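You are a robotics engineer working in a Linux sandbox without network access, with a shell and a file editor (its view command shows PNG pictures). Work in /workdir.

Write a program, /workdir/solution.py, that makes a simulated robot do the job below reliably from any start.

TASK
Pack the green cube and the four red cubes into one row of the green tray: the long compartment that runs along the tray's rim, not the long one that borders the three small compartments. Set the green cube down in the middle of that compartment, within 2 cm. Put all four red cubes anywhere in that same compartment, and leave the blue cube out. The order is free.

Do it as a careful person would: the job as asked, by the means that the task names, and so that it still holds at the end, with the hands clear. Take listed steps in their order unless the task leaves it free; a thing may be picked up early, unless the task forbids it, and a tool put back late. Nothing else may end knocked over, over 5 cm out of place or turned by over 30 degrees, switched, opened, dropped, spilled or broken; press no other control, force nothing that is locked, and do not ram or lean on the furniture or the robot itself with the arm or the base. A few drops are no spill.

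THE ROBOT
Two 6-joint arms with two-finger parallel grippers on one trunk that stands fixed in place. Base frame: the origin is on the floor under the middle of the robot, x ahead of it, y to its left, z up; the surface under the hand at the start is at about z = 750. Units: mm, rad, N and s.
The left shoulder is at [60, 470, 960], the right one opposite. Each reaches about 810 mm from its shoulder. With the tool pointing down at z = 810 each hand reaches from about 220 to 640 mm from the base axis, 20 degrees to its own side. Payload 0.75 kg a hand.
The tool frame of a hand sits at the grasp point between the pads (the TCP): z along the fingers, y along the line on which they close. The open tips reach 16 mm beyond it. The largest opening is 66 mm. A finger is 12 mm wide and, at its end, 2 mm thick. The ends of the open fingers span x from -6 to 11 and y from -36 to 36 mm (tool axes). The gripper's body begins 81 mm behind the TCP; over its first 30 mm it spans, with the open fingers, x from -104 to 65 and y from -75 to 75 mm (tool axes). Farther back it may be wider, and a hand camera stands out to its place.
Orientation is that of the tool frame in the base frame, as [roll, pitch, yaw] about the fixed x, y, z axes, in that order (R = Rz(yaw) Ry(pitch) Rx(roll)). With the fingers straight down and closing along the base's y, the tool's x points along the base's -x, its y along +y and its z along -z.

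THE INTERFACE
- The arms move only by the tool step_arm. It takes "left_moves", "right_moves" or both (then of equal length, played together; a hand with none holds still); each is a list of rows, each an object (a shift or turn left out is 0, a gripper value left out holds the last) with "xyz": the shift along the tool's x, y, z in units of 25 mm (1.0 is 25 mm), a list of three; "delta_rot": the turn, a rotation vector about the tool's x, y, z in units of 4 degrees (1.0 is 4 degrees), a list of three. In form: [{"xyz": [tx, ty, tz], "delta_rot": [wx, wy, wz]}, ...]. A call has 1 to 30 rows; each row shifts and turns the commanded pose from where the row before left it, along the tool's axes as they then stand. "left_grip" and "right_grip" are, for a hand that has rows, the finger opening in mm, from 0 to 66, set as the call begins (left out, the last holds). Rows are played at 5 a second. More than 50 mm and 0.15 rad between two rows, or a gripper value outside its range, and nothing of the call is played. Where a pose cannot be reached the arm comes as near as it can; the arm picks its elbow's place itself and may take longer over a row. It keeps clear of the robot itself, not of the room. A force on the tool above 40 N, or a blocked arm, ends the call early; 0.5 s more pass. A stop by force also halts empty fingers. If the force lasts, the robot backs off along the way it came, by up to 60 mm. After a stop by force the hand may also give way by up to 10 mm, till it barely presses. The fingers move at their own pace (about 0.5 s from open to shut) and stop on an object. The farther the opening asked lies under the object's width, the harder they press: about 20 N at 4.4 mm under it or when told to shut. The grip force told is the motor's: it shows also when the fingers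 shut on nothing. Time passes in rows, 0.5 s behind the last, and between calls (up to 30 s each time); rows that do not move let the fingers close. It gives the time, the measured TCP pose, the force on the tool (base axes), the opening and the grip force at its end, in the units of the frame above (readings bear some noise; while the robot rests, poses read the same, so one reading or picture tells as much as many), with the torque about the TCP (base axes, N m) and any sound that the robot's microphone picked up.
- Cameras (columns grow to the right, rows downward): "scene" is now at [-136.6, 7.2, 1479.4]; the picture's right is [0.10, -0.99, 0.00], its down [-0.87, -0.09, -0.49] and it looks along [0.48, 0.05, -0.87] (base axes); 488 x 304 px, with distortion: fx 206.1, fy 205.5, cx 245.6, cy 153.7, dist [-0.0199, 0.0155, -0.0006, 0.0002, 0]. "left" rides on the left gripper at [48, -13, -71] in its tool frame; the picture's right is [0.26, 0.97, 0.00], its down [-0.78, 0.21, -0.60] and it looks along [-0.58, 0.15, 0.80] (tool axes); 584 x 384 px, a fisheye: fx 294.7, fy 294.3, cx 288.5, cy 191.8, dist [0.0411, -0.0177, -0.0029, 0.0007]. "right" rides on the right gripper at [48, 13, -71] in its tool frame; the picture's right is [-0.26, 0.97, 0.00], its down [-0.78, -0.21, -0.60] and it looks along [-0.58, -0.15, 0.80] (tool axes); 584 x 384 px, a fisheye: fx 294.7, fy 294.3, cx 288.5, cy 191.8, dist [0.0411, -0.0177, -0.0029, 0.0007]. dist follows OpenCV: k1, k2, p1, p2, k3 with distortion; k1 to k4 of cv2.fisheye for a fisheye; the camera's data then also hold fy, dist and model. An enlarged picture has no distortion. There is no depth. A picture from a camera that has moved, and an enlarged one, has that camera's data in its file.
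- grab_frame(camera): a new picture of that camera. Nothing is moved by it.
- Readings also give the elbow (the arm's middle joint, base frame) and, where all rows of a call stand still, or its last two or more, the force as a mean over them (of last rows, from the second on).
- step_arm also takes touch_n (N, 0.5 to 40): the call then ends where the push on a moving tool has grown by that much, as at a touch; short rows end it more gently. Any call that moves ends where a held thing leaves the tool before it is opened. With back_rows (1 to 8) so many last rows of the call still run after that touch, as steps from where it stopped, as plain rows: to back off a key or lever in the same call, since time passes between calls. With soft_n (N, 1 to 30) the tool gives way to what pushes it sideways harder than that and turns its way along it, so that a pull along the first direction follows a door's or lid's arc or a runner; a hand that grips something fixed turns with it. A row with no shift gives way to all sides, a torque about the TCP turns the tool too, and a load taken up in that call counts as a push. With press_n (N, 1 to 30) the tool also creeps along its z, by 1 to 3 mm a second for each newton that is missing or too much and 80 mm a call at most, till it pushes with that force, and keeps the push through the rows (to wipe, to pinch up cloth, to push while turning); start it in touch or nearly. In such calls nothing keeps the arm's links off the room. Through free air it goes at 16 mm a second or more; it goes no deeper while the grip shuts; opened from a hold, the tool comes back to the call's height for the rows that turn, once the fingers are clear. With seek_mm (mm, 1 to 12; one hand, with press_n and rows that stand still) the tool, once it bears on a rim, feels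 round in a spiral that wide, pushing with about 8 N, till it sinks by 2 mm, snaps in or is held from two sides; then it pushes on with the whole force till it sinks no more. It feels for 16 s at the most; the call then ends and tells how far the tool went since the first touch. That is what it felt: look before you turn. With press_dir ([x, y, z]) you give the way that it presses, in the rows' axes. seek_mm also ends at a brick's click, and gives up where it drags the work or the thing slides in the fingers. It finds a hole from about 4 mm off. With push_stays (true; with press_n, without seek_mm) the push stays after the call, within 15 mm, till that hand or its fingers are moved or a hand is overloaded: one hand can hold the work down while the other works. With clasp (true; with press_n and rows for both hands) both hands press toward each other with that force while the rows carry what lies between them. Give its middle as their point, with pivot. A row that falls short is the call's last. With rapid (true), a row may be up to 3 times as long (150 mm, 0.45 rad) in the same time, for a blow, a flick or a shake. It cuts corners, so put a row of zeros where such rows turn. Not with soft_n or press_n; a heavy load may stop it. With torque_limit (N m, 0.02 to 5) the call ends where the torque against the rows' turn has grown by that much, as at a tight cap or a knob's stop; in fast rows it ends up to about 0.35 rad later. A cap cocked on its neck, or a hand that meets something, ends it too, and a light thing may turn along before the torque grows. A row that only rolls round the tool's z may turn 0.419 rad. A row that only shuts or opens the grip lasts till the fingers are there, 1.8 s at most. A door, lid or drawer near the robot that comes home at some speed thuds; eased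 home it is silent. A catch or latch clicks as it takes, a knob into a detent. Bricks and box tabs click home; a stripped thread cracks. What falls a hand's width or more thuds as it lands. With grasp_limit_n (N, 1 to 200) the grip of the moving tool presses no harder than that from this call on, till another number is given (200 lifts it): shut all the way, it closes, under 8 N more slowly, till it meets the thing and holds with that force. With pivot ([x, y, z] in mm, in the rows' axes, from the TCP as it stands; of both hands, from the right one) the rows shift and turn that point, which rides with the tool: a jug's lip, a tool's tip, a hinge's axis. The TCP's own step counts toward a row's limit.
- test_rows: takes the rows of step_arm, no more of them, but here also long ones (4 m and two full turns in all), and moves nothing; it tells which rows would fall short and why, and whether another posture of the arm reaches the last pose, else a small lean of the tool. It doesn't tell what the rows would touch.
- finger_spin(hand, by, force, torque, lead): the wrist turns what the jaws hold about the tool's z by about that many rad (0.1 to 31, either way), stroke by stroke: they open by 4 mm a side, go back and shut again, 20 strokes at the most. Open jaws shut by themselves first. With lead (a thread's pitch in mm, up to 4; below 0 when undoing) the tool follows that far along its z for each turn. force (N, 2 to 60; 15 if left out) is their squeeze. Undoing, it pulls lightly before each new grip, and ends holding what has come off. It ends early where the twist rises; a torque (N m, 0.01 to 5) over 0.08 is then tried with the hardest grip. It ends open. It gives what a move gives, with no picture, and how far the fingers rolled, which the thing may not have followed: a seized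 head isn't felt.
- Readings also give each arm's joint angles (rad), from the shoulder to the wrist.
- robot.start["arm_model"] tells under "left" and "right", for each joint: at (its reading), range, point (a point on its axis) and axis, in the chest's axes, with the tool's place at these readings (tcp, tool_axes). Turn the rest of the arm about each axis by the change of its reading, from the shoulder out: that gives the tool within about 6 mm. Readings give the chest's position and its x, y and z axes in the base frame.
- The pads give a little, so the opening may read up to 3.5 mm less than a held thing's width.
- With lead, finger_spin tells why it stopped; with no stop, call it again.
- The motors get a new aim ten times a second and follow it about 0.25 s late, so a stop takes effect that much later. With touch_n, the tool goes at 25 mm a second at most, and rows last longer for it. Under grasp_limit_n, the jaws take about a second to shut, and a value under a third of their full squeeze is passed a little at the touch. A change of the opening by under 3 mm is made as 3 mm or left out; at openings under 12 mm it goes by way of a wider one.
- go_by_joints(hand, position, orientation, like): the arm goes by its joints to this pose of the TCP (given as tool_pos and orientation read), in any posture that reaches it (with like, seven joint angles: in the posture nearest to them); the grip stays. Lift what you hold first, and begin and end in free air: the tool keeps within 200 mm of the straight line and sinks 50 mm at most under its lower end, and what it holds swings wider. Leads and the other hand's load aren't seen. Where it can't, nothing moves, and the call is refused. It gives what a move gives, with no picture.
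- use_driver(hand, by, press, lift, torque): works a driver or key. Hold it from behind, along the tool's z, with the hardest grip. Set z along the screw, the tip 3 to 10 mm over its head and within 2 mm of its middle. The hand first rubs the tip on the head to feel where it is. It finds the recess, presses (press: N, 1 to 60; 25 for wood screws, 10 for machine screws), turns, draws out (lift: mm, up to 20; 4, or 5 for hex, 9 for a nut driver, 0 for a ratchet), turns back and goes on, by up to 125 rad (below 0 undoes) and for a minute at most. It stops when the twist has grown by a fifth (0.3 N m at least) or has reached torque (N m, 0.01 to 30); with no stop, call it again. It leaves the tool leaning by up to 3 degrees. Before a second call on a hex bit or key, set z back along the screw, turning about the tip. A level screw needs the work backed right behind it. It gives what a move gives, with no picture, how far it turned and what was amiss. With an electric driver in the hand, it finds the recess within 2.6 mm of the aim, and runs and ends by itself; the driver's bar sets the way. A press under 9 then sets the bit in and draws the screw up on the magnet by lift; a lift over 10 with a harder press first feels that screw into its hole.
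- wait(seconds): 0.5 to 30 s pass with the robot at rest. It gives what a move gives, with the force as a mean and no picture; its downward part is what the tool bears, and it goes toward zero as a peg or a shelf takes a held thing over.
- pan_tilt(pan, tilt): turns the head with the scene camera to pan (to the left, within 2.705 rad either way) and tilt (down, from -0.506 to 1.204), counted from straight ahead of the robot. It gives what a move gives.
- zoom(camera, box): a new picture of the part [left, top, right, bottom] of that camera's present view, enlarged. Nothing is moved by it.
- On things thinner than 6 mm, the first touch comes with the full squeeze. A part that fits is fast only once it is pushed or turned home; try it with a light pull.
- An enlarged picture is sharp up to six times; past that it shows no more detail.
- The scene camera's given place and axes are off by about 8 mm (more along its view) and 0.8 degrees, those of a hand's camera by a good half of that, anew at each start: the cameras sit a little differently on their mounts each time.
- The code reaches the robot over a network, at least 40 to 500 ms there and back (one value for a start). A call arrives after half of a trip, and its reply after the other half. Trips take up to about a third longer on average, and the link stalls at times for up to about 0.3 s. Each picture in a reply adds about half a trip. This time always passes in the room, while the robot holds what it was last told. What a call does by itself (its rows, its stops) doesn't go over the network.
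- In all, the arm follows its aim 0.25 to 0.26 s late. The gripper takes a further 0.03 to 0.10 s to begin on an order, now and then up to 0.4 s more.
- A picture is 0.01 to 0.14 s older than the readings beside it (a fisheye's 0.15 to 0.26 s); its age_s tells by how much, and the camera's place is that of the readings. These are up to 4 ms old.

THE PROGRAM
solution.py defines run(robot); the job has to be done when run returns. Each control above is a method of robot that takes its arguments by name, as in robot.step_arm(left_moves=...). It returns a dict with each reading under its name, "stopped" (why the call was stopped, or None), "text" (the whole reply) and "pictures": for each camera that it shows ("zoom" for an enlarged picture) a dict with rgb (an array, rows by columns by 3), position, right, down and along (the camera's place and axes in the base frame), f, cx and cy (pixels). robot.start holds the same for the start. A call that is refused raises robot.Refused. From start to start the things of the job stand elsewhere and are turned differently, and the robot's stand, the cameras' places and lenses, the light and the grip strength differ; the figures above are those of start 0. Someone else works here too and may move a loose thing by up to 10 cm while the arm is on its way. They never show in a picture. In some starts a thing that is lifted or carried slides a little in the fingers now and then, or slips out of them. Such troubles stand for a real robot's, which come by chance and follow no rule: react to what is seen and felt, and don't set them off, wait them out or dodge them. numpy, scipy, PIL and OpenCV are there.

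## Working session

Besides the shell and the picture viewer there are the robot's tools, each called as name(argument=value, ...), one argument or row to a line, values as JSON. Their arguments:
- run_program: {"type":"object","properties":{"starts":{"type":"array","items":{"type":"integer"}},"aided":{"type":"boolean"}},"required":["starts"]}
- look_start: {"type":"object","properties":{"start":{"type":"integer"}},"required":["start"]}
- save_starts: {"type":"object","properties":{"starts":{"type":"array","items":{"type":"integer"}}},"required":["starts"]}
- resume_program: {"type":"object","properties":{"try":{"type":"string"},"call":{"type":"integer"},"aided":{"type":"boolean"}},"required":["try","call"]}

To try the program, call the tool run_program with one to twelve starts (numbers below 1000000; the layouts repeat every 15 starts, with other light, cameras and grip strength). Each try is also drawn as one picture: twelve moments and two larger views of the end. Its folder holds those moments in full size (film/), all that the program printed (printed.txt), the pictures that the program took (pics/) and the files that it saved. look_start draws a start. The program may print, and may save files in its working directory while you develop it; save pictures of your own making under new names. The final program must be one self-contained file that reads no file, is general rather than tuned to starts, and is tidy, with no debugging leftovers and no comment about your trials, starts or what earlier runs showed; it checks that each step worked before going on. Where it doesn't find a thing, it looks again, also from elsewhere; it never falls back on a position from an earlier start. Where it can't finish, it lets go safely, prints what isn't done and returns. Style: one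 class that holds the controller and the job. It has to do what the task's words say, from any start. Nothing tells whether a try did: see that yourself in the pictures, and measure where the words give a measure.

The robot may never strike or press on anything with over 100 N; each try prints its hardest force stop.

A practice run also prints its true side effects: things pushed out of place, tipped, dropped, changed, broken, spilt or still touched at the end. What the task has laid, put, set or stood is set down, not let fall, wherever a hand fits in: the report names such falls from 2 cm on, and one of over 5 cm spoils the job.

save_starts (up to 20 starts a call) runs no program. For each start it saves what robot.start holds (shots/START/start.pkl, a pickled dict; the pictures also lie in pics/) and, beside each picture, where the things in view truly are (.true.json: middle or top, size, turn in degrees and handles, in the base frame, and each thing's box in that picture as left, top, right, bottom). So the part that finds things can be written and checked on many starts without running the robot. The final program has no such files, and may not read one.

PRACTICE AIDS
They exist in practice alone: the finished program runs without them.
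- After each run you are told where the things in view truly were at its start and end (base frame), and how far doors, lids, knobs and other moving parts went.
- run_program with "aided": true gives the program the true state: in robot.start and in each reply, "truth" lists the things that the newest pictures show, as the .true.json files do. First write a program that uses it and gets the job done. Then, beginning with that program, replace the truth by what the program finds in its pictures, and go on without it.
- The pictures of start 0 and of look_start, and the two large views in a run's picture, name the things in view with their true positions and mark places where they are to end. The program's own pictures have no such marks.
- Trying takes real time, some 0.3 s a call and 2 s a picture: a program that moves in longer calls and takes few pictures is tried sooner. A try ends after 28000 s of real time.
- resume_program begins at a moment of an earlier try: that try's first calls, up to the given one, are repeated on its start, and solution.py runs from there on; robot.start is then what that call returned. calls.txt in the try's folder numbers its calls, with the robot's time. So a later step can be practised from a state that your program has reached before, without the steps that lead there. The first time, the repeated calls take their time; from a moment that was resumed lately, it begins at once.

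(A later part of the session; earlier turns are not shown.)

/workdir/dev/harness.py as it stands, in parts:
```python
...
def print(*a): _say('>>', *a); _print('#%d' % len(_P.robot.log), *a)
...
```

```bash
cd /workdir/dev && python3 t_dist.py '019_*'; grep -v 'mv#\|fit#\|load' ../runs/019_start13/trace.txt | cut -c1-200
```

```text
019_start1 picks 12 relays 4 max load off [2.7 0.2 4.7] maxF 22
      #92 g at [306.   3.] off by 6
      >> FAULT drop cube [104.2  66.3]
      >> Setback: the cube has left the fingers
      #140 g at [589. 247.] off by 132
      >> FAULT drop rim [-21.  119.4]
      >> Setback: the cube has left the fingers
      #182 g at [408. 341.] off by 86
      >> FAULT drop divider [22.  32.1]
      >> Setback: the cube has left the fingers
      #230 g at [550. 232.] off by 99
019_start13 picks 15 relays 3 max load off [2.4 0.2 4.6] maxF 39
      >> FAULT drop divider [-13.4  34.1]
      >> Setback: the cube has left the fingers
      #60 g at [552. 166.] off by 109
      >> FAULT drop rim [ 94.  110.5]
      >> Setback: the cube has left the fingers
      #146 r at [486.  45.] off by 52
      >> FAULT drop rim [114.5 108.8]
      >> Setback: the cube has left the fingers
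      #191 r at [469.  11.] off by 22
      >> Setback: the left hand stays 13 mm off its goal
      #455 tray moved [-6. 11.] -1.9
      #455 g at [528.  77.] off by 12
      #455 r at [620. 113.] off by 9
      #455 r at [481.  58.] off by 13
      #455 r at [438.  24.] off by 15
      #455 r at [575.  90.] off by 11
      >> Setback: something holds the left hand up
      #492 tray moved [-4.  7.] -1.1
      #492 g at [523.  84.] off by 8
      #492 r at [616. 118.] off by 7
      #492 r at [476.  65.] off by 9
      #492 r at [432.  32.] off by 10
      #492 r at [570.  95.] off by 8
      >> Setback: the left hand stays 12 mm off its goal
      #527 tray moved [-6. 11.] -2.0
      #527 g at [516.  93.] off by 12
      #527 r at [609. 124.] off by 9
      #527 r at [467.  76.] off by 14
      #527 r at [422.  45.] off by 16
      #527 r at [563. 103.] off by 11
      >> Setback: the left hand stays 10 mm off its goal
      #561 tray moved [-6.  7.] -0.8
      #561 g at [510. 100.] off by 9
      #561 r at [603. 130.] off by 8
      #561 r at [461.  83.] off by 9
      #561 r at [416.  53.] off by 10
      #561 r at [557. 109.] off by 8
      #602 tray moved [-2.  3.] -0.6
019_start2 picks 13 relays 4 max load off [2.5 0.3 5.3] maxF 32
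      >> FAULT drop divider [-97.   41.2]
      >> Setback: the cube has left the fingers
      #63 r at [375.  18.] off by 5
      >> FAULT drop divider [-53.4  45.5]
      >> Setback: the cube has left the fingers
      #102 r at [381.  47.] off by 26
      #140 r at [267.  -0.] off by 7
      #222 r at [266.   2.] off by 6
      >> FAULT drop cube [112.6  89.9]
      >> Setback: the cube has left the fingers
      #271 r at [394. 225.] off by 16
      #271 r at [360. 229.] off by 18
      >> ODD truth [(367.0, 231.0, 787.0, 89.0, 45)]
      >> Setback: the red one is not where it was
      >> ODD truth [(367.0, 231.0, 787.0, 89.0, 45)]
      #336 r at [363. 221.] off by 9
      #503 r at [268.   2.] off by 8
019_start6 picks 8 relays 0 max load off [8.  0.8 7.8] maxF 27
      #51 r at [492. -18.] off by 7
      >> FAULT drop rim [ 20.5 115.5]
      >> Setback: the cube has left the fingers
      #96 g at [468. -90.] off by 69
      >> FAULT drop divider [-72.8  52.1]
      >> Setback: the cube has left the fingers
      #136 r at [ 620. -136.] off by 66
      >> FAULT drop rim [ 17.4 111.9]
      >> Setback: the cube has left the fingers
      #172 g at [ 468. -138.] off by 49
      #255 r at [458.  21.] off by 8
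019_start8 picks 12 relays 4 max load off [2.5 0.6 3.4] maxF 23
      >> FAULT drop cube [-9.  95.6]
      >> Setback: the cube has left the fingers
      #140 r at [501. 341.] off by 97
      >> ODD truth [(507.0, 346.0, 800.0, 51.0, 3)]
      >> FAULT drop divider [33.4 33.9]
      >> Setback: the cube has left the fingers
      #187 r at [457. 227.] off by 81
      >> FAULT drop cube [16.4 87.8]
      >> Setback: the cube has left the fingers
      #234 r at [544. 251.] off by 91
019_start9 picks 13 relays 5 max load off [4.3 0.2 3.4] maxF 29
      >> FAULT drop divider [-43.9  40.7]
      >> Setback: the cube has left the fingers
      #102 r at [503. 100.] off by 87
      >> FAULT drop divider [-114.3   54.6]
      >> Setback: the cube has left the fingers
      #143 r at [404.  41.] off by 10
      #346 g at [265.   4.] off by 6
      >> FAULT drop cube [34.9 77.3]
      >> Setback: the cube has left the fingers
      #391 g at [433. 152.] off by 14
SURVEY#12 t=12 tray [498.  128.8] -149.8 g[ 319.5 -129. ] r[475.6 -82.1] r[ 473.7 -120.3] r[ 476.1 -198.1] r[ 473.9 -159.3] b[ 620.1 -130.5]
  PICK green left@[ 319.5 -129. ] hd-61 lean35 bank0 d534 op66.0/0 w30 c3.9
    grip#27 0 -> 28.8 33.1 [ 315.  -126.6  772.8]
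>> FAULT drop divider [-13.4  34.1]
  PUT final left@[539.5  57.5] hd-60 lean35 bank0 d521 op38/0 w30 c1.7
>> Setback: the cube has left the fingers
    grip#48 66.0 -> 66.0 0.0 [300.  519.2 969.9]
SURVEY#60 t=83 tray [497.8 129.2] -150.0 gT[-65.4  -4.8] r[475.8 -82.4] r[ 474.  -120.3] r[ 476.5 -199.7] r[ 474.3 -160.1] b[ 621.4 -131. ]
  PICK red right@[ 476.5 -199.7] hd93 lean0 bank0 d497 op66.0/0 w30 c0.0
    grip#73 0 -> 28.8 32.7 [ 478.4 -195.9  773.9]
  PUT relay right@[300. -40.] hd0 lean0 bank0 d493 op56/0 w30 c0.0
    grip#87 56 -> 55.8 0.0 [300.9 -41.1 775.9]
SURVEY#98 t=133 tray [498.1 128.8] -149.8 gT[-65.8  -4.9] r[475.6 -82.1] r[ 473.7 -120.3] r[299.4 -43.4] r[ 473.9 -159.2] b[ 620.1 -130.5]
  PICK red left@[299.4 -43.4] hd-91 lean24 bank0 d491 op66.0/0 w30 c0.4
    grip#111 0 -> 28.8 33.1 [297.5 -38.4 774.1]
>> FAULT drop rim [ 94.  110.5]
  PUT final left@[447.5  11. ] hd-60 lean24 bank0 d517 op34/0 w30 c2.2
>> Setback: the cube has left the fingers
    grip#133 66.0 -> 66.0 0.0 [297.2 519.9 966.5]
    grip#139 66.0 -> 65.8 0.0 [ 296.1 -523.9  970.7]
SURVEY#146 t=202 tray [497.7 129.4] -150.0 gT[-66.   -4.1] r[476.  -82.8] r[ 474.1 -121.2] r[ 474.3 -160.7] rT[52.2 67.1] b[ 622.2 -131.9]
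  PICK red right@[ 474.1 -121.2] hd91 lean24 bank0 d492 op66.0/0 w30 c0.4
    grip#158 0 -> 28.8 33.4 [ 473.3 -125.2  772.8]
>> FAULT drop rim [114.5 108.8]
  PUT final right@[446.7  11.7] hd30 lean24 bank0 d539 op34/0 w30 c8.7
>> Setback: the cube has left the fingers
    grip#184 66.0 -> 66.0 0.2 [ 297.1 -520.   969. ]
SURVEY#191 t=269 tray [497.6 129.3] -149.9 gT[-66.2  -4.1] r[476.1 -82.7] r[ 474.3 -160.4] rT[84.1 87.8] rT[47.7 67. ] b[ 622.3 -131.9]
  PICK red right@[ 474.3 -160.4] hd93 lean12 bank0 d494 op66.0/0 w30 c0.1
    grip#202 0 -> 28.9 32.8 [ 471.6 -164.9  771.6]
  PUT relay right@[260. -40.] hd135 lean12 bank0 d461 op56/0 w30 c0.3
    grip#216 56 -> 55.8 0.2 [261.6 -45.6 771.3]
SURVEY#228 t=313 tray [498.1 128.8] -149.8 gT[-65.8  -4.9] r[475.6 -82. ] r[263.1 -43. ] rT[84.5 87.3] rT[48.  65.9] b[ 620.  -130.5]
  PICK red left@[263.1 -43. ] hd-134 lean35 bank0 d514 op66.0/0 w30 c1.6
    grip#240 0 -> 28.8 32.4 [263.3 -36.9 769.2]
  PUT final left@[583.6  83.1] hd-60 lean35 bank0 d543 op38/0 w30 c6.8
    grip#256 38 -> 37.8 0.2 [580.1  86.1 775.2]
SURVEY#268 t=361 tray [498.1 128.8] -149.8 gT[-65.7  -4.9] r[475.6 -82.1] rT[-49.8  82.8] rT[84.5 87.3] rT[48.1 65.8] b[ 620.1 -130.6]
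  PICK red left@[469.   10.8] hd-73 lean24 bank10 d523 op56/7 w35 c10.5
    grip#269 66.0 -> 65.8 0.1 [298.2 520.5 971.3]
    grip#277 56 -> 55.8 0.0 [465.4  14.7 827.3]
    grip#282 0 -> 29.0 33.1 [465.6  15.2 785.8]
  PUT final left@[447.5  10.9] hd-60 lean24 bank0 d517 op34/0 w30 c6.1
    grip#297 34 -> 34.0 0.2 [445.3  15.3 783.7]
SURVEY#309 t=410 tray [498.1 128.8] -149.8 gT[-65.7  -4.9] r[475.6 -82.1] rT[-49.9  82.9] rT[102.   75.2] rT[47.7 66.1] b[ 620.  -130.5]
  PICK green left@[552.5 166.1] hd-82 lean24 bank0 d529 op43/7 w30 c8.8
    grip#310 66.0 -> 66.0 0.1 [297.3 519.3 967. ]
    grip#317 43 -> 43.0 0.1 [550.5 166.7 826. ]
    grip#322 0 -> 28.8 33.0 [549.8 169.8 782.9]
  PUT final left@[536.1  69.4] hd-60 lean24 bank0 d543 op34/0 w30 c11.5
    grip#335 34 -> 33.8 0.1 [534.5  72.3 783.2]
SURVEY#347 t=456 tray [498.1 128.8] -149.8 gT[-2.6 71.3] r[475.6 -82.1] rT[102.   75.2] rT[48.  66.1] rT[-49.5  82.9] b[ 620.1 -130.6]
  PICK red right@[475.6 -82.1] hd83 lean24 bank0 d507 op66.0/0 w30 c0.6
    grip#348 66.0 -> 65.8 0.0 [ 300.5 -520.9  975.1]
    grip#359 0 -> 28.8 33.1 [474.5 -85.5 772.4]
  PUT relay right@[260. -40.] hd135 lean24 bank0 d452 op56/0 w30 c0.6
    grip#373 56 -> 55.8 0.1 [262.7 -44.1 774.4]
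SURVEY#385 t=500 tray [498.1 128.8] -149.8 gT[-2.6 71.3] r[263.6 -42.9] rT[102.   75.2] rT[48.  66.1] rT[-49.5  82.8] b[ 620.1 -130.6]
  PICK red left@[263.6 -42.9] hd-134 lean35 bank0 d514 op66.0/0 w30 c1.6
    grip#386 66.0 -> 65.8 0.1 [298.4 519.4 970.4]
    grip#400 0 -> 28.9 32.8 [267.6 -38.5 771.3]
  PUT final left@[626.  107.8] hd-60 lean35 bank0 d568 op34/0 w30 c11.2
    grip#416 34 -> 33.8 0.0 [623.2 112.4 775.6]
SURVEY#428 t=550 tray [498.1 128.8] -149.8 gT[-2.6 71.3] rT[-100.4   83.6] rT[102.   75.2] rT[48. 66.] rT[-49.7  82.9] b[ 620.1 -130.5]
  PICK red left@[489.8  47.6] hd-97 lean24 bank10 d527 op66.0/0 w35 c17.7
    grip#429 66.0 -> 65.8 0.1 [299.5 519.9 970.4]
>> Setback: the left hand stays 13 mm off its goal
SURVEY#455 t=581 tray [491.7 139.5] -151.7 gT[-2.7 72.1] rT[-100.6   84.2] rT[47.8 67. ] rT[101.9  76.2] rT[-49.9  83.6] b[ 620.  -130.5]
  PICK red left@[481.3  57.9] hd-9 lean24 bank0 d522 op38/0 w30 c16.7
    grip#462 38 -> 37.8 0.2 [476.2  56.5 818.9]
>> Setback: something holds the left hand up
    grip#483 66.0 -> 65.8 0.0 [298.6 519.4 968. ]
SURVEY#492 t=628 tray [487.5 146.7] -152.8 gT[-3.3 72.2] rT[-101.1   84.2] rT[47.7 67.6] rT[101.5  76.3] rT[-50.   83.4] b[ 620.9 -130.9]
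  PICK red left@[476.   64.8] hd-103 lean24 bank10 d511 op66.0/0 w35 c19.0
>> Setback: the left hand stays 12 mm off its goal
SURVEY#527 t=669 tray [481.5 157.9] -154.8 gT[-3.4 72.8] rT[-101.1   84.6] rT[47.6 68. ] rT[101.4  76.8] rT[-50.4  84. ] b[ 620.5 -130.8]
  PICK red left@[467.3  76.1] hd-15 lean24 bank0 d494 op56/0 w30 c16.6
    grip#534 56 -> 55.8 0.1 [461.9  76.2 817.4]
>> Setback: the left hand stays 10 mm off its goal
    grip#552 66.0 -> 65.8 0.0 [295.9 523.3 968.3]
SURVEY#561 t=711 tray [475.7 165.2] -155.6 gT[-3.9 73.5] rT[-101.4   85.1] rT[47.2 68.7] rT[101.1  77.7] rT[-50.7  84.8] b[ 620.5 -130.9]
  PICK red left@[461.1  83.2] hd-105 lean12 bank0 d538 op43/0 w30 c18.9
    grip#568 43 -> 42.8 0.0 [462.7  81.2 817.7]
    grip#576 0 -> 28.8 32.8 [461.7  83.7 778.5]
  PUT final left@[458.5  80. ] hd-66 lean12 bank0 d517 op38/0 w30 c4.9
    grip#591 38 -> 37.8 0.1 [458.7  80.7 778.5]
SURVEY#602 t=755 tray [473.9 168.1] -156.2 gT[-3.3 73.7] rT[-101.1   85.4] rT[50.5 70.3] rT[101.6  77.6] rT[-50.5  85.1] b[ 620.1 -130.6]
>> Done: the green cube is in the middle of the row, with the four red ones beside it.
```

```bash
cd /workdir/dev && awk '/SURVEY#428/,/SURVEY#561/' ../runs/019_start13/trace.txt | cut -c1-170 | grep -v 'mv#.*520\|SURVEY'
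```

```text
  PICK red left@[489.8  47.6] hd-97 lean24 bank10 d527 op66.0/0 w35 c17.7
    grip#429 66.0 -> 65.8 0.1 [299.5 519.9 970.4]
        mv#432 l [482.3  77.7 875.6] miss [ 0.8 -0.5  2.1] [ 0.2 -0.6  0.2] F [-16.7  12.4  -0.2] w 65.8
      fit#433 tray [ 1.2  1.2 -0.6] [-0.   0.2 -0. ] t72/72 g29/29 r26/28 r34/34 r23/30 r24/34 b20/20
        mv#434 l [488.9  51.5 820.6] miss [-1.8  1.1 -1.1] [ 0.3  0.6 -0.1] F [-15.2  13.1   4. ] w 65.8
      fit#435 tray [ 0.6 -0.2  0.4] [ 0.1  0.1 -0. ] t48/48 g23/29 r10/10 r23/23 r23/28 r28/38 b0/0
        mv#436 l [489.2  51.6 808.6] miss [ 1.3 -2.6  3.4] [-0.3 -0.5  0.1] F [-7.7  5.7  5.2] w 65.8
        mv#437 l [489.2  51.6 808.6] miss [ 0.7 -2.8 -0. ] [-0.4 -0.2 -0.5] F [-9.3  7.   2.8] w 65.8
        mv#438 l [489.2  51.6 796.6] miss [ 1.5 -1.9  5.6] [-0.3  0.1 -0.1] F [-9.3  8.1  8.2] w 65.8
        mv#439 l [489.2  51.6 796.6] miss [ 2.7 -2.3  3.7] [-1.  -0.3  1.1] F [ 14.  -11.3  11.9] w 65.6
        mv#440 l [489.2  51.6 796.6] miss [ 1.7 -1.8  3.7] [-0.6 -0.1  0.7] F [-2.2  0.1  9.7] w 64.9
        mv#441 l [489.2  51.6 786.6] miss [ 1.9 -2.1 13.9] [-0.4 -0.5  0.1] F [ 0.4 -0.1 20.1] w 65.5
        mv#442 l [489.2  51.6 786.6] miss [ 2.6 -3.3 12.8] [-0.9 -1.1 -0.3] F [-0.2 -0.6 26.2] w 65.3
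        mv#443 l [489.2  51.6 786.6] miss [ 2.8 -3.3 12.4] [-1.  -1.1  0.1] F [ 2.2 -1.8 32.5] w 65.1
>> Setback: the left hand stays 13 mm off its goal
        mv#444 l [494.4  46.3 814.2] miss [ -2.6   2.2 -15.4] [0.6 1.  0.3] F [-5.6  2.3 21.1] w 64.8
        mv#445 l [494.4  46.3 830.2] miss [ -7.9   7.6 -32.4] [ 2.5  2.3 -0.8] F [ 3.6 -5.4  5.2] w 65.1
        mv#446 l [492.   48.3 843. ] miss [ -7.    9.2 -33.5] [ 3.2  2.2 -1.1] F [ 7.2 -5.4 -7.8] w 65.8
  PICK red left@[481.3  57.9] hd-9 lean24 bank0 d522 op38/0 w30 c16.7
        mv#458 l [453.1  62.4 873.1] miss [-0.7 -1.4 -1.1] [ 0.2 -0.5 -0.4] F [-11.9  16.7   1.3] w 65.8
      fit#459 tray [ 0.1  0.2 -0.5] [-0.   0.1 -0.1] t119/119 g31/36 r28/31 r34/34 r19/19 r11/17 b9/9
        mv#460 l [477.4  58.7 818.1] miss [-2.2 -0.2  0.6] [0.3 0.  0.2] F [-14.2  14.9   3.2] w 65.8
      fit#461 tray [-0.  -0.2 -0.5] [ 0.1 -0.  -0.1] t80/81 g23/34 r27/29 r34/34 r20/20 r11/12 b0/0
    grip#462 38 -> 37.8 0.2 [476.2  56.5 818.9]
        mv#463 l [477.4  58.6 806.2] miss [ 2.9 -0.9  4.8] [-0.6 -0.4 -0.1] F [ 1.5 -3.5  5.6] w 37.8
        mv#464 l [477.4  58.6 806.2] miss [0.9 0.1 0.3] [-0.2 -0.  -0. ] F [ 2.1 -0.8  3.9] w 37.8
        mv#465 l [477.4  58.6 794.2] miss [-0.7  1.5 -1.5] [0.4 0.2 0. ] F [ 3.8 -3.8  5.7] w 37.8
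        mv#466 l [477.4  58.6 784.2] miss [ 0.1 -0.7  5.5] [ 0.3 -0.2 -0.4] F [-10.6  12.6  10.1] w 37.8
        mv#467 l [477.4  58.6 784.2] miss [ 1.4 -3.4  2.5] [-0.7 -0.6 -0.4] F [-3.6  3.9 10.3] w 37.7
        mv#468 l [477.4  58.6 784.2] miss [ 1.4 -3.2  2.5] [-0.6 -0.5 -0.2] F [-0.2 -1.6 10.9] w 37.5
        mv#469 l [477.4  58.6 778.2] miss [ 1.4 -3.   8.4] [-0.5 -0.5 -0.3] F [-2.5  1.5 13.2] w 37.3
        mv#470 l [478.8  55.7 778.2] miss [ 0.1 -0.2  8.3] [-0.  -0.1  0. ] F [-6.1  5.8 22. ] w 37.6
>> Setback: something holds the left hand up
        mv#471 l [480.9  53.1 801.7] miss [ -2.1   2.5 -15.2] [0.8 0.6 0. ] F [ 13.7 -17.3  10.5] w 37.4
        mv#472 l [480.9  53.1 817.7] miss [ -6.7   9.3 -31.7] [2.4 2.5 1. ] F [ 3.6 -4.2 -5.3] w 37.7
        mv#473 l [478.9  55.5 843. ] miss [ -2.6   5.5 -11.5] [0.9 1.  0.4] F [-1.2  1.3 -8.3] w 37.8
    grip#483 66.0 -> 65.8 0.0 [298.6 519.4 968. ]
        mv#486 l [415.8 173.3 910. ] miss [-0.6  0.5 -0.4] [0.1 0.  0.3] F [-16.1  13.2  -1.8] w 65.8
      fit#487 tray [-0.3  0.5  0.7] [-0.1  0.2  0. ] t137/137 g30/32 r38/38 r26/30 r0/0 r33/40 b42/42
        mv#488 l [341.4 138.8 910. ] miss [  1.4   0.3 -14.8] [ 1.4  1.3 -0.4] F [ 14.2 -16.3  -1.7] w 65.8
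      fit#489 tray [ 0.8 -0.1  0.6] [-0.   0.2 -0. ] t144/144 g27/28 r0/0 r25/29 r25/33 r20/20 b11/11
  PICK red left@[476.   64.8] hd-103 lean24 bank10 d511 op66.0/0 w35 c19.0
        mv#495 l [471.3  95.5 875.6] miss [0.6 0.1 1.5] [-0.  -0.5  0.2] F [-16.6  12.    0.1] w 65.8
      fit#496 tray [ 0.9  0.6 -0.1] [-0.   0.2  0. ] t72/72 g30/30 r21/25 r23/31 r34/35 r20/30 b12/12
        mv#497 l [475.3  69.3 820.6] miss [-1.1  1.  -0.1] [ 0.1  0.2 -0.7] F [-14.4  12.5   4.3] w 65.8
      fit#498 tray [ 0.5 -0.  -0.3] [ 0.1  0.1 -0. ] t48/48 g25/30 r8/8 r24/29 r24/24 r25/35 b0/0
        mv#499 l [475.6  69.5 808.6] miss [ 2.9 -2.7  3.2] [-0.5 -0.3  0.4] F [0.8 1.  5.5] w 65.8
        mv#500 l [475.6  69.5 808.6] miss [ 1.7 -2.3  2.7] [-0.3 -0.1  0.2] F [-0.6  1.4  3.5] w 65.8
        mv#501 l [475.6  69.5 796.6] miss [ 0.1 -1.3  5.2] [-0.4 -0.3  0.1] F [ 3.2 -2.5  9.9] w 65.8
        mv#502 l [475.6  69.5 796.6] miss [ 0.1 -1.3  5.1] [-0.4 -0.2  0.2] F [ 1.4 -0.8 13.1] w 65.6
        mv#503 l [475.6  69.5 796.6] miss [ 0.4 -1.9  4.6] [-0.6 -0.3  0.3] F [-11.9   9.1  15.6] w 65.6
        mv#504 l [475.6  69.5 786.6] miss [ 1.8 -3.1 12.8] [-0.7 -0.1  0.1] F [-13.3   9.9  23.4] w 65.6
        mv#505 l [475.6  69.5 786.6] miss [ 4.  -5.2 10.1] [-1.2 -0.8  0.6] F [ 0.5 -1.4 29.2] w 65.6
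        mv#506 l [475.6  69.5 786.6] miss [ 4.  -5.2  9.9] [-1.2 -0.9  0.6] F [ 14.3 -11.4  34.9] w 65.2
>> Setback: the left hand stays 12 mm off its goal
        mv#507 l [482.   62.4 811.7] miss [ -2.9   2.  -15.4] [ 0.6  0.8 -0. ] F [ 0.4 -3.7 22. ] w 64.5
        mv#508 l [482.   62.4 827.7] miss [ -7.3   8.6 -32.1] [ 3.   1.8 -1.4] F [ 2.8 -4.6  5.2] w 65.2
        mv#509 l [479.6  64.3 843. ] miss [ -8.1  10.  -30.8] [ 2.8  2.4 -1.1] F [ 0.2 -0.4 -8.8] w 65.8
        mv#521 l [407.5 182.5 910. ] miss [-0.1  1.3 -0.4] [ 0.  -0.  -0.1] F [-14.2  12.5  -2.9] w 65.8
      fit#522 tray [-0.   0.3  0.5] [-0.1  0.1 -0. ] t138/138 g30/32 r38/38 r26/31 r0/0 r34/39 b42/42
        mv#523 l [331.4 151.5 910. ] miss [ -0.    2.  -13.3] [ 1.6  1.5 -0.2] F [ 14.4 -16.4  -0.8] w 65.8
      fit#524 tray [ 0.9 -0.2  0.3] [-0.1  0.2  0. ] t141/141 g26/28 r6/6 r26/29 r26/33 r21/21 b0/0
  PICK red left@[467.3  76.1] hd-15 lean24 bank0 d494 op56/0 w30 c16.6
        mv#530 l [439.7  83.5 873.1] miss [1.2 0.2 2.9] [-0.1 -0.2 -0.1] F [-8.6 10.2  2.6] w 65.8
      fit#531 tray [-0.3  0.2 -0.7] [-0.   0.1 -0.2] t116/116 g34/37 r30/31 r35/35 r17/17 r12/17 b0/0
        mv#532 l [463.5  77.3 818.1] miss [-3.4 -0.9 -0.9] [ 0.3 -0.1 -0.1] F [-12.1  13.2   4. ] w 65.8
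      fit#533 tray [ 0.3 -0.1 -0.1] [ 0.  -0.1  0.1] t82/82 g25/33 r17/18 r36/36 r20/20 r11/12 b0/0
    grip#534 56 -> 55.8 0.1 [461.9  76.2 817.4]
        mv#535 l [463.5  77.4 806.1] miss [-0.5 -1.8 -0.5] [ 0.4  0.  -0.1] F [-12.   13.3   5.3] w 55.8
        mv#536 l [463.5  77.4 794.1] miss [ 3.1 -3.5  4.4] [-0.8 -0.5 -0.3] F [ 2.4 -3.2  5.4] w 55.8
        mv#537 l [463.5  77.4 794.1] miss [ 1.7 -1.5  1.4] [-0.6 -0.4 -0.2] F [ 2.2 -3.2  8. ] w 55.5
        mv#538 l [463.5  77.4 784.1] miss [ 2.2 -2.1 10.6] [-0.6 -1.  -0.2] F [-0.4 -1.8 12.3] w 55.7
        mv#539 l [463.5  77.4 784.1] miss [ 2.2 -2.  10.4] [-0.5 -1.  -0.3] F [-4.1  4.1 17.2] w 55.5
        mv#540 l [463.5  77.4 784.1] miss [ 2.6 -2.8  9.5] [-0.5 -1.  -0.4] F [-6.5  5.7 24. ] w 55.5
>> Setback: the left hand stays 10 mm off its goal
        mv#541 l [468.2  72.2 808.9] miss [ -2.2   2.4 -15.3] [ 0.8  0.8 -0.3] F [-1.   1.1 14.5] w 55.5
        mv#542 l [468.2  72.2 824.9] miss [ -7.6   9.  -32.2] [2.5 3.4 1.1] F [-1.7  1.7 -3.3] w 55.7
        mv#543 l [466.1  74.5 843. ] miss [ -1.9   5.8 -14.1] [1.1 1.2 0.9] F [-1.2  1.6 -9.8] w 55.8
    grip#552 66.0 -> 65.8 0.0 [295.9 523.3 968.3]
        mv#555 l [401.4 188.6 910. ] miss [ 0.6 -1.1  1.6] [ 0.2  0.1 -0.3] F [-14.9  12.8  -1.7] w 65.8
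      fit#556 tray [0.2 0.3 0.2] [-0.1  0.   0. ] t137/137 g31/33 r38/38 r27/31 r0/0 r35/38 b42/42
        mv#557 l [324.8 159.1 910. ] miss [  0.6   1.8 -11.6] [1.2 1.  0.1] F [ 14.3 -15.7  -2.3] w 65.8
      fit#558 tray [ 0.5 -0.2  0.6] [-0.1  0.2 -0. ] t142/142 g28/29 r6/6 r27/31 r27/34 r25/25 b1/2
```

```bash
cd /workdir/dev && grep -v 'mv#\|fit#\|load\|grip' ../runs/019_start2/trace.txt | cut -c1-200;  grep -v 'mv#\|fit#\|load\|grip' ../runs/019_start9/trace.txt | cut -c1-200
```

```text
SURVEY#13 t=14 tray [449.8 118.5] 88.1 g[ 248.6 -221.8] r[ 464.1 -285.1] r[ 465.1 -169.2] r[ 462.8 -207.2] r[ 462.4 -247.3] b[ 608.6 -220.9]
  PICK red right@[ 465.1 -169.2] hd82 lean24 bank0 d448 op66.0/0 w30 c0.5
>> FAULT drop divider [-97.   41.2]
  PUT final right@[370.   18.1] hd-2 lean24 bank0 d540 op34/0 w30 c3.1
>> Setback: the cube has left the fingers
SURVEY#63 t=91 tray [449.9 119.1] 88.1 g[ 247. -222.] r[ 462.5 -208.4] r[ 464.2 -286.7] r[ 462.3 -247.8] rT[-103.6   71.1] b[ 611.4 -221.5]
  PICK red left@[375.4  17.9] hd-26 lean12 bank0 d514 op38/0 w30 c3.1
>> FAULT drop divider [-53.4  45.5]
  PUT final left@[371.7  70.7] hd-2 lean12 bank0 d480 op38/0 w30 c0.1
>> Setback: the cube has left the fingers
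SURVEY#102 t=150 tray [449.7 118.6] 88.1 g[ 245.1 -220.7] r[ 463.4 -207.5] r[ 464.8 -286. ] rT[-74.2  66.7] r[ 463.1 -247.7] b[ 611.4 -221.5]
  PICK red right@[ 464.8 -286. ] hd94 lean12 bank0 d431 op66.0/0 w30 c0.1
  PUT relay right@[260.   0.] hd120 lean12 bank0 d486 op56/0 w30 c0.8
SURVEY#140 t=204 tray [449.7 118.5] 88.1 g[ 248.6 -221.9] r[ 462.8 -207.2] r[266.7  -0.1] rT[-74.2  65.8] r[ 462.5 -247.2] b[ 608.6 -220.9]
  PICK red left@[266.7  -0.1] hd-152 lean12 bank0 d512 op66.0/0 w30 c0.3
  PUT final left@[376.7 224. ] hd-2 lean12 bank0 d367 op38/0 w30 c0.2
SURVEY#182 t=266 tray [449.7 118.5] 88.1 g[ 248.5 -221.9] r[ 462.8 -207.2] r[ 462.4 -247.2] rT[-74.2  65.7] rT[102.3  76. ] b[ 608.6 -220.9]
  PICK red right@[ 462.4 -247.2] hd90 lean12 bank0 d441 op66.0/0 w30 c0.1
  PUT relay right@[260.   0.] hd120 lean12 bank0 d486 op56/0 w30 c0.8
SURVEY#222 t=322 tray [449.7 118.4] 88.1 g[ 248.6 -221.8] r[ 462.8 -207.2] r[265.8   1.6] rT[-74.2  65.8] rT[102.4  76. ] b[ 608.6 -220.9]
  PICK red left@[265.8   1.6] hd-152 lean0 bank0 d512 op66.0/0 w30 c0.3
>> FAULT drop cube [112.6  89.9]
  PUT final left@[374.9 172. ] hd-2 lean0 bank0 d434 op38/0 w30 c0.2
>> Setback: the cube has left the fingers
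SURVEY#271 t=401 tray [449.9 119.3] 88.0 g[ 247.3 -221.4] r[ 464.5 -208.8] rT[-75.3  66. ] rT[103.6  60. ] rT[106.6  93.3] b[ 609.2 -221. ]
>> ODD truth [(367.0, 231.0, 787.0, 89.0, 45)]
  PICK red left@[393.6 225.1] hd178 lean0 bank0 d414 op38/0 w30 c4.1
>> Setback: the red one is not where it was
SURVEY#299 t=450 tray [449.9 119.4] 87.9 g[ 247.3 -221.3] r[ 464.6 -208.6] rT[-75.3  66.2] rT[103.6  60. ] rT[106.6  93.3] b[ 609.1 -221.1]
>> ODD truth [(367.0, 231.0, 787.0, 89.0, 45)]
  PICK red left@[393.7 225.1] hd-3 lean12 bank0 d378 op38/0 w30 c4.1
  PUT final left@[375.3 173.1] hd-92 lean12 bank0 d406 op34/0 w30 c2.8
SURVEY#336 t=502 tray [449.7 118.5] 88.1 g[ 248.6 -221.9] r[ 462.8 -207.2] rT[-74.2  65.8] rT[52.2 77. ] rT[99.6 90.2] b[ 608.6 -220.9]
  PICK green right@[ 248.6 -221.9] hd-162 lean0 bank0 d312 op66.0/0 w30 c1.4
  PUT relay right@[260.   0.] hd90 lean0 bank0 d511 op56/0 w30 c1.7
SURVEY#378 t=563 tray [449.7 118.5] 88.1 g[264.1  -0.4] r[ 462.8 -207.2] rT[-74.3  65.7] rT[52.1 77. ] rT[99.6 90.2] b[ 608.6 -220.9]
  PICK green left@[264.1  -0.4] hd-90 lean0 bank0 d513 op66.0/0 w30 c0.3
  PUT final left@[373.3 121.1] hd178 lean0 bank0 d469 op38/0 w30 c1.2
SURVEY#420 t=623 tray [449.7 118.5] 88.1 gT[ 0.6 76.5] r[ 462.8 -207.2] rT[-74.3  65.8] rT[52.2 77. ] rT[99.6 90.2] b[ 608.6 -220.9]
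  PICK red left@[381.5  46.5] hd-41 lean24 bank0 d448 op38/0 w30 c13.1
  PUT final left@[369.9  21.2] hd-2 lean24 bank0 d499 op38/0 w30 c1.8
SURVEY#462 t=681 tray [449.8 118.5] 88.1 gT[ 0.5 76.5] r[ 462.8 -207.2] rT[-100.    74.8] rT[52.1 76.9] rT[99.6 90.2] b[ 608.6 -220.9]
  PICK red right@[ 462.8 -207.2] hd88 lean12 bank0 d458 op66.0/0 w30 c0.1
  PUT relay right@[260.   0.] hd120 lean12 bank0 d486 op56/0 w30 c0.8
SURVEY#503 t=735 tray [449.8 118.5] 88.1 gT[ 0.5 76.4] r[267.6   2.5] rT[-100.1   74.7] rT[52.2 77. ] rT[99.6 90.2] b[ 608.6 -220.9]
  PICK red left@[267.6   2.5] hd-151 lean0 bank0 d512 op66.0/0 w30 c0.3
  PUT final left@[371.7  70.1] hd178 lean0 bank0 d507 op34/0 w30 c1.4
SURVEY#544 t=790 tray [449.8 118.5] 88.1 gT[ 0.5 76.5] rT[-100.1   74.8] rT[-48.9  77.6] rT[52.1 77. ] rT[99.6 90.2] b[ 608.6 -220.8]
>> Done: the green cube is in the middle of the row, with the four red ones beside it.
SURVEY#13 t=13 tray [496.5 139.5] 85.2 g[ 285.2 -138. ] r[ 437.4 -117.3] r[ 435.7 -155.2] r[ 438.3 -233. ] r[ 436.  -194.2] b[ 582.2 -165.4]
  PICK red right@[ 438.3 -233. ] hd93 lean12 bank0 d427 op66.0/0 w30 c0.1
  PUT relay right@[260.   0.] hd135 lean12 bank0 d496 op56/0 w30 c0.3
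SURVEY#51 t=63 tray [496.5 139.5] 85.2 g[ 285.2 -138. ] r[ 437.5 -117.3] r[ 435.7 -155.2] r[260.3  -1.2] r[ 436.  -194.1] b[ 582.2 -165.4]
  PICK red left@[260.3  -1.2] hd-134 lean12 bank0 d497 op66.0/0 w30 c0.1
>> FAULT drop divider [-43.9  40.7]
  PUT final left@[416.   95.1] hd-5 lean12 bank0 d485 op38/0 w30 c0.1
>> Setback: the cube has left the fingers
SURVEY#102 t=137 tray [496.6 139.8] 85.2 g[ 285.  -137.3] r[ 437.8 -117.7] rT[-38.7 -10. ] r[ 436.2 -155.1] r[ 436.3 -194.8] b[ 582.8 -166.4]
  PICK red left@[503.3 100.4] hd-29 lean24 bank0 d494 op48/0 w30 c2.8
>> FAULT drop divider [-114.3   54.6]
  PUT final left@[412.1  46.5] hd-5 lean24 bank0 d495 op38/0 w30 c1.8
>> Setback: the cube has left the fingers
SURVEY#143 t=194 tray [496.5 139.7] 85.2 g[ 284.7 -137.3] r[ 437.9 -117.7] r[ 436.4 -155. ] r[ 437.1 -195. ] rT[-106.6   84. ] b[ 582.6 -166.5]
  PICK red right@[ 437.1 -195. ] hd93 lean12 bank0 d445 op66.0/0 w30 c0.1
  PUT relay right@[260.   0.] hd120 lean12 bank0 d486 op56/0 w30 c0.3
SURVEY#180 t=240 tray [496.6 139.5] 85.2 g[ 285.2 -138. ] r[ 437.4 -117.3] r[ 435.7 -155.2] r[262.1  -1.5] rT[-106.4   83.4] b[ 582.2 -165.5]
  PICK red left@[262.1  -1.5] hd-152 lean0 bank0 d513 op66.0/0 w30 c0.2
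  PUT final left@[428.9 248.6] hd-5 lean0 bank0 d431 op38/0 w30 c0.1
SURVEY#222 t=293 tray [496.6 139.5] 85.2 g[ 285.3 -138. ] r[ 437.4 -117.3] rT[105.   76.8] r[ 435.7 -155.2] rT[-106.5   83.5] b[ 582.1 -165.4]
  PICK red right@[ 435.7 -155.2] hd89 lean12 bank0 d463 op66.0/0 w30 c0.1
  PUT relay right@[260.   0.] hd120 lean12 bank0 d486 op56/0 w30 c0.3
SURVEY#260 t=340 tray [496.6 139.5] 85.2 g[ 285.3 -138. ] r[ 437.4 -117.3] rT[105.   76.8] r[261.3  -0.7] rT[-106.4   83.4] b[ 582.2 -165.5]
  PICK red left@[261.3  -0.7] hd-151 lean0 bank0 d512 op66.0/0 w30 c0.2
  PUT final left@[424.6 196.7] hd-5 lean0 bank0 d456 op38/0 w30 c0.3
SURVEY#305 t=394 tray [496.6 139.5] 85.2 g[ 285.3 -138. ] r[ 437.4 -117.3] rT[105.   76.7] rT[52.6 76.2] rT[-106.5   83.5] b[ 582.2 -165.4]
  PICK green right@[ 285.3 -138. ] hd-16 lean0 bank0 d401 op66.0/0 w30 c0.0
  PUT relay right@[260.   0.] hd90 lean0 bank0 d511 op56/0 w30 c0.5
SURVEY#346 t=444 tray [496.6 139.5] 85.2 g[264.6   4.4] r[ 437.4 -117.3] rT[52.6 76.2] rT[105.   76.7] rT[-106.5   83.4] b[ 582.2 -165.5]
  PICK green left@[264.6   4.4] hd-0 lean0 bank0 d509 op66.0/0 w30 c0.1
>> FAULT drop cube [34.9 77.3]
  PUT final left@[420.3 145.9] hd-5 lean0 bank0 d485 op38/0 w30 c1.0
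>> Setback: the cube has left the fingers
SURVEY#391 t=506 tray [496.5 139.9] 85.2 gT[ 7.  64.2] r[ 437.2 -118.2] rT[104.8  76.4] rT[52.8 75.8] rT[-107.1   83.6] b[ 583.1 -166.6]
  PICK red right@[ 437.2 -118.2] hd85 lean12 bank0 d484 op66.0/0 w30 c0.1
  PUT relay right@[260.   0.] hd120 lean12 bank0 d486 op56/0 w30 c0.3
SURVEY#428 t=551 tray [496.6 139.5] 85.2 gT[ 7.4 64.6] rT[105.   76.8] rT[53.4 76.2] r[263.7  -0.3] rT[-106.5   83.5] b[ 582.2 -165.4]
  PICK red left@[263.7  -0.3] hd-152 lean0 bank0 d513 op66.0/0 w30 c0.2
  PUT final left@[416.   95.1] hd175 lean0 bank0 d517 op38/0 w30 c1.6
SURVEY#469 t=602 tray [496.5 139.5] 85.2 gT[ 7.4 64.7] rT[105.   76.7] rT[53.5 76.1] rT[-50.5  78.3] rT[-106.4   83.4] b[ 582.2 -165.5]
  PICK green left@[432.7 152.3] hd169 lean0 bank-10 d509 op43/0 w35 c7.7
  PUT final left@[420.3 145.9] hd175 lean0 bank0 d485 op38/0 w30 c1.6
SURVEY#512 t=658 tray [496.1 139.9] 85.2 gT[ 1.3 78.4] rT[105.   76.8] rT[-50.5  78.3] rT[53.5 76.2] rT[-106.5   83.6] b[ 582.2 -165.4]
  PICK red left@[403.8  40.8] hd-149 lean12 bank0 d558 op38/0 w30 c8.6
  PUT final left@[411.2  43.7] hd-95 lean12 bank0 d522 op34/0 w30 c3.0
SURVEY#553 t=707 tray [496.  139.9] 85.2 gT[ 1.4 78.4] rT[-103.3   77.7] rT[105.1  76.7] rT[-50.4  78.3] rT[53.6 76.1] b[ 582.2 -165.4]
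>> Done: the green cube is in the middle of the row, with the four red ones beside it.
```

```bash
cd /workdir/dev && cat > t_desc.py <<'E'
import sys,re,glob,numpy as np,collections
S=collections.defaultdict(list); shares=[]
for d in sorted(sum([glob.glob('/workdir/runs/'+a) for a in sys.argv[1:]],[])):
    try: lines=open(d+'/trace.txt').read().split('\n')
    except: continue
    seq=[]
    for l in lines:
        s=l.strip()
        if s.startswith('fit#') and ' tray ' in s:
            seq=[]
            for k,a,b in re.findall(r'([trgb])(\d+)/(\d+)',s): shares.append((k,int(a),int(b),d.split('/')[-1],s.split()[0]))
        elif s.startswith('mv#'):
            g,m=[np.array(x.split(),float) for x in re.findall(r'\[([^\]]*)\]',s)[:2]]
            F=np.array(re.search(r'F \[([^\]]*)\]',s).group(1).split(),float)
            seq.append((g,m,F,s.split()[0]))
        elif s.startswith('grip#') and len(seq)>=4 and len(seq)<13:
            z0=seq[-1][0][2]; count=collections.Counter()
            if abs(seq[0][0][2]-z0-28)<0.5:
                for g,m,F,n in seq:
                    h=round(g[2]-z0); S[h,count[h]].append((m[2],F[2],d.split('/')[-1],n)); count[h]+=1
            seq=[]
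for k in sorted(S,reverse=True):
    v=np.array([x[:2] for x in S[k]]); print(k,len(v),'miss pct',np.round(np.percentile(v[:,0],[0,5,50,95,99,100]),1),'Fz',np.round(np.percentile(v[:,1],[0,50,99,100]),1),max(S[k])[2:])
for lo in (8,15,25):
    v=[(a/b,k,a,b,d,n) for k,a,b,d,n in shares if b>=lo]; print(lo,len(v),sorted(v)[:6])
E
python3 t_desc.py '008_*' '009_*'
```

```text
(28, 2) 4 miss pct [-5.8 -5.8 -4.8 -1.8 -1.6 -1.5] Fz [-1.7  0.1  3.7  3.8] ('009_start1003', 'mv#233')
(28, 1) 90 miss pct [-5.2 -3.6 -0.6  0.8  1.6  2.3] Fz [1.8 4.  6.1 6.3] ('009_start1003', 'mv#232')
(28, 0) 338 miss pct [-6.1 -1.4  0.8  4.5  5.5  7. ] Fz [3.2 5.2 6.9 7.2] ('008_start23', 'mv#222')
(16, 1) 48 miss pct [-3.4 -3.1 -0.8  0.9  1.8  2.1] Fz [1.9 4.  6.1 6.2] ('008_start23', 'mv#325')
(16, 0) 338 miss pct [-5.  -2.3  0.3  4.   5.4  7.6] Fz [2.2 5.3 7.1 7.5] ('008_start23', 'mv#371')
(6, 2) 41 miss pct [-4.7 -3.9 -2.5 -0.7  0.4  0.9] Fz [-1.4  2.3  5.4  5.6] ('009_start7078', 'mv#40')
(6, 1) 101 miss pct [-4.2 -3.4 -1.9  0.2  1.7  3.8] Fz [0.9 3.8 6.1 6.2] ('009_start7078', 'mv#39')
(6, 0) 338 miss pct [-5.  -3.4 -0.3  2.4  4.7  5. ] Fz [2.6 5.2 7.  7.4] ('009_start8091', 'mv#35')
(0, 1) 70 miss pct [-1.9 -0.6  1.2  3.8  4.1  4.2] Fz [ 2.5  5.7 16.9 23.9] ('008_start21', 'mv#159')
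(0, 0) 338 miss pct [-4.2 -2.   0.5  3.7  4.6  5.3] Fz [-0.9  5.4 10.9 16.6] ('009_start9102', 'mv#178')
8 2621 [(0.0, 'b', 0, 8, '008_start15', 'fit#114'), (0.0, 'b', 0, 10, '009_start1003', 'fit#33'), (0.0, 'b', 0, 21, '008_start25', 'fit#58'), (0.0, 'b', 0, 22, '009_start1003', 'fit#228'), (0.0, 'b', 0, 27, '009_start1003', 'fit#230'), (0.0, 'b', 0, 28, '008_start25', 'fit#56')]
15 2275 [(0.0, 'b', 0, 21, '008_start25', 'fit#58'), (0.0, 'b', 0, 22, '009_start1003', 'fit#228'), (0.0, 'b', 0, 27, '009_start1003', 'fit#230'), (0.0, 'b', 0, 28, '008_start25', 'fit#56'), (0.0, 'b', 0, 40, '009_start5053', 'fit#230'), (0.0, 'b', 0, 40, '009_start7078', 'fit#277')]
25 1645 [(0.0, 'b', 0, 27, '009_start1003', 'fit#230'), (0.0, 'b', 0, 28, '008_start25', 'fit#56'), (0.0, 'b', 0, 40, '009_start5053', 'fit#230'), (0.0, 'b', 0, 40, '009_start7078', 'fit#277'), (0.02564102564102564, 'b', 1, 39, '008_start25', 'fit#136'), (0.038461538461538464, 'b', 1, 26, '008_start25', 'fit#298')]
```

```bash
cd /workdir/dev && grep -h 'SURVEY\| b0/[1-9][0-9]\| b[1-5]/[2-9][0-9]' ../runs/009_start5053/trace.txt | cut -c1-170; grep -h 'SURVEY\| b0/[1-9][0-9]\| b[1-5]/[2-9][0-9]' ../runs/009_start7078/trace.txt | cut -c1-170; ls ../runs/009_start5053/pics | grep -v json | sed -n 1,200p | tr '\n' ' ' | cut -c1-1500
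```

```text
SURVEY#12 t=13 tray [505.4 118.7] -151.3 g[ 320.6 -133.8] r[477.6 -91.3] r[ 474.8 -129.5] r[ 475.  -207.1] r[ 473.9 -168.3] b[ 621.  -143.7]
SURVEY#52 t=77 tray [505.4 118.6] -151.3 gT[-0.8 83.6] r[477.6 -91.3] r[ 474.8 -129.5] r[ 475.  -207.1] r[ 473.9 -168.4] b[ 620.9 -143.8]
SURVEY#89 t=136 tray [505.4 118.7] -151.3 gT[-0.7 83.6] r[ 474.1 -130.5] r[ 475.1 -207.1] r[ 473.9 -168.3] rT[105.1  78.4] b[ 621.  -143.7]
SURVEY#126 t=193 tray [505.4 118.6] -151.3 gT[-0.8 83.6] r[ 474.1 -130.5] r[301.4 -40.6] r[ 473.9 -168.2] rT[105.1  78.5] b[ 621.  -143.7]
SURVEY#168 t=254 tray [505.4 118.6] -151.3 gT[-0.1 83.5] r[ 474.1 -130.5] r[ 473.9 -168.2] rT[52.6 76.4] rT[104.8  78.5] b[ 620.9 -143.7]
SURVEY#207 t=310 tray [505.4 118.6] -151.3 gT[-0.2 83.5] r[ 474.1 -130.4] r[262.9 -83.3] rT[52.6 76.4] rT[104.8  78.5] b[ 621.  -143.7]
      fit#230 tray [-0.2 -0.3  0.1] [-0.  -0.  -0.1] t43/43 g29/30 r41/42 r19/19 r7/7 b0/40
SURVEY#249 t=371 tray [505.4 118.6] -151.4 gT[-0.6 83.5] r[ 474.1 -130.4] rT[52.6 76.4] rT[104.8  78.4] rT[-50.6  83.5] b[ 620.9 -143.7]
SURVEY#292 t=434 tray [505.5 118.6] -151.3 gT[-0.5 83.6] r[260.9 -82.4] rT[52.6 76.4] rT[104.8  78.5] rT[-50.6  83.5] b[ 620.9 -143.7]
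SURVEY#335 t=496 tray [505.4 118.6] -151.3 gT[-0.6 83.5] rT[52.6 76.4] rT[104.8  78.5] rT[-101.8   86.3] rT[-50.9  83.5] b[ 620.9 -143.7]
SURVEY#12 t=12 tray [521.5 119.7] -150.1 g[ 341.6 -136.9] r[497.9 -91. ] r[ 495.9 -129.3] r[ 497.8 -207. ] r[ 495.8 -168.2] b[ 642.2 -140.2]
SURVEY#54 t=68 tray [521.5 119.7] -150.1 gT[ 2.  81.5] r[497.9 -91. ] r[ 495.9 -129.3] r[ 497.8 -207. ] r[ 495.8 -168.1] b[ 642.2 -140.2]
SURVEY#91 t=118 tray [521.5 119.7] -150.1 gT[ 1.9 81.5] r[497.9 -91. ] r[ 495.9 -129.3] r[300.6 -42.4] r[ 495.8 -168. ] b[ 642.2 -140.2]
SURVEY#130 t=169 tray [521.5 119.7] -150.1 gT[ 2.  81.5] r[497.9 -91. ] r[ 495.9 -129.3] r[ 495.8 -168. ] rT[103.8  76.2] b[ 642.2 -140.2]
SURVEY#171 t=220 tray [521.5 119.7] -150.1 gT[ 1.9 81.5] r[497.9 -91. ] r[ 495.9 -129.2] r[299. -41.] rT[103.8  76.1] b[ 642.2 -140.2]
SURVEY#211 t=269 tray [521.5 119.7] -150.1 gT[ 2.4 81.5] r[497.9 -91. ] r[ 495.9 -129.2] rT[51.5 77.2] rT[103.6  76.2] b[ 642.2 -140.2]
SURVEY#253 t=320 tray [521.5 119.7] -150.1 gT[ 2.4 81.5] r[497.9 -91. ] r[ 300.4 -120.2] rT[51.5 77.1] rT[103.6  76.2] b[ 642.2 -140.2]
      fit#277 tray [-0.1 -0.   0. ] [ 0.1 -0.   0. ] t42/42 g30/32 r24/24 r22/22 r7/7 b0/40
SURVEY#296 t=372 tray [521.5 119.7] -150.1 gT[ 2.2 81.5] r[497.9 -91. ] rT[51.5 77.1] rT[103.5  76.2] rT[-51.7  82.5] b[ 642.2 -140.2]
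SURVEY#338 t=423 tray [521.4 119.7] -150.1 gT[ 2.1 81.5] r[341.2 -38.1] rT[51.4 77.2] rT[103.5  76.2] rT[-51.8  82.6] b[ 642.2 -140.2]
SURVEY#379 t=472 tray [521.5 119.7] -150.1 gT[ 2.2 81.4] rT[51.5 77.1] rT[-102.7   83.7] rT[103.6  76.2] rT[-52.   82.5] b[ 642.2 -140.2]
000_left.png 000_right.png 000_scene.png 010_scene.png 011_zoom.png 012_zoom.png 013_zoom.png 014_zoom.png 021_left.png 023_left.png 038_left.png 042_left.png 060_scene.png 061_zoom.png 062_zoom.png 063_zoom.png 064_zoom.png 069_right.png 072_right.png 086_right.png 089_right.png 105_scene.png 106_zoom.png 107_zoom.png 108_zoom.png 109_zoom.png 115_right.png 118_right.png 132_right.png 134_right.png 148_scene.png 149_zoom.png 150_zoom.png 151_zoom.png 152_zoom.png 159_left.png 161_left.png 177_left.png 179_left.png 194_scene.png 195_zoom.png 196_zoom.png 197_zoom.png 198_zoom.png 203_right.png 206_right.png 218_right.png 221_right.png 236_scene.png 237_zoom.png 238_zoom.png 239_zoom.png 240_zoom.png 246_left.png 249_left.png 263_left.png 265_left.png 281_scene.png 282_zoom.png 283_zoom.png 284_zoom.png 285_zoom.png 290_right.png 292_right.png 309_right.png 312_right.png 327_scene.png 328_zoom.png 329_zoom.png 330_zoom.png 331_zoom.png 337_left.png 339_left.png 355_left.png 357_left.png 372_scene.png 373_zoom.png 374_zoom.png 375_zoom.png 376_zoom.png 
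```

```bash
cd /workdir/dev && cat > t_pic.py <<'E'
import sys,pickle,cv2,numpy as np
ims=[]
for a in sys.argv[1:]:
    d,n=a.split(':'); st,log=pickle.load(open('/workdir/runs/%s/log.pkl'%d,'rb'))
    p=list(log[int(n)-1][2]['pictures'].values())[0]; ims.append(cv2.resize(p['rgb'],(584,384)))
cv2.imwrite('/tmp/p.png',np.hstack(ims)[...,::-1])
E
python3 t_pic.py 009_start5053:230 009_start7078:277 008_start25:56
```

```text
(no output)
```

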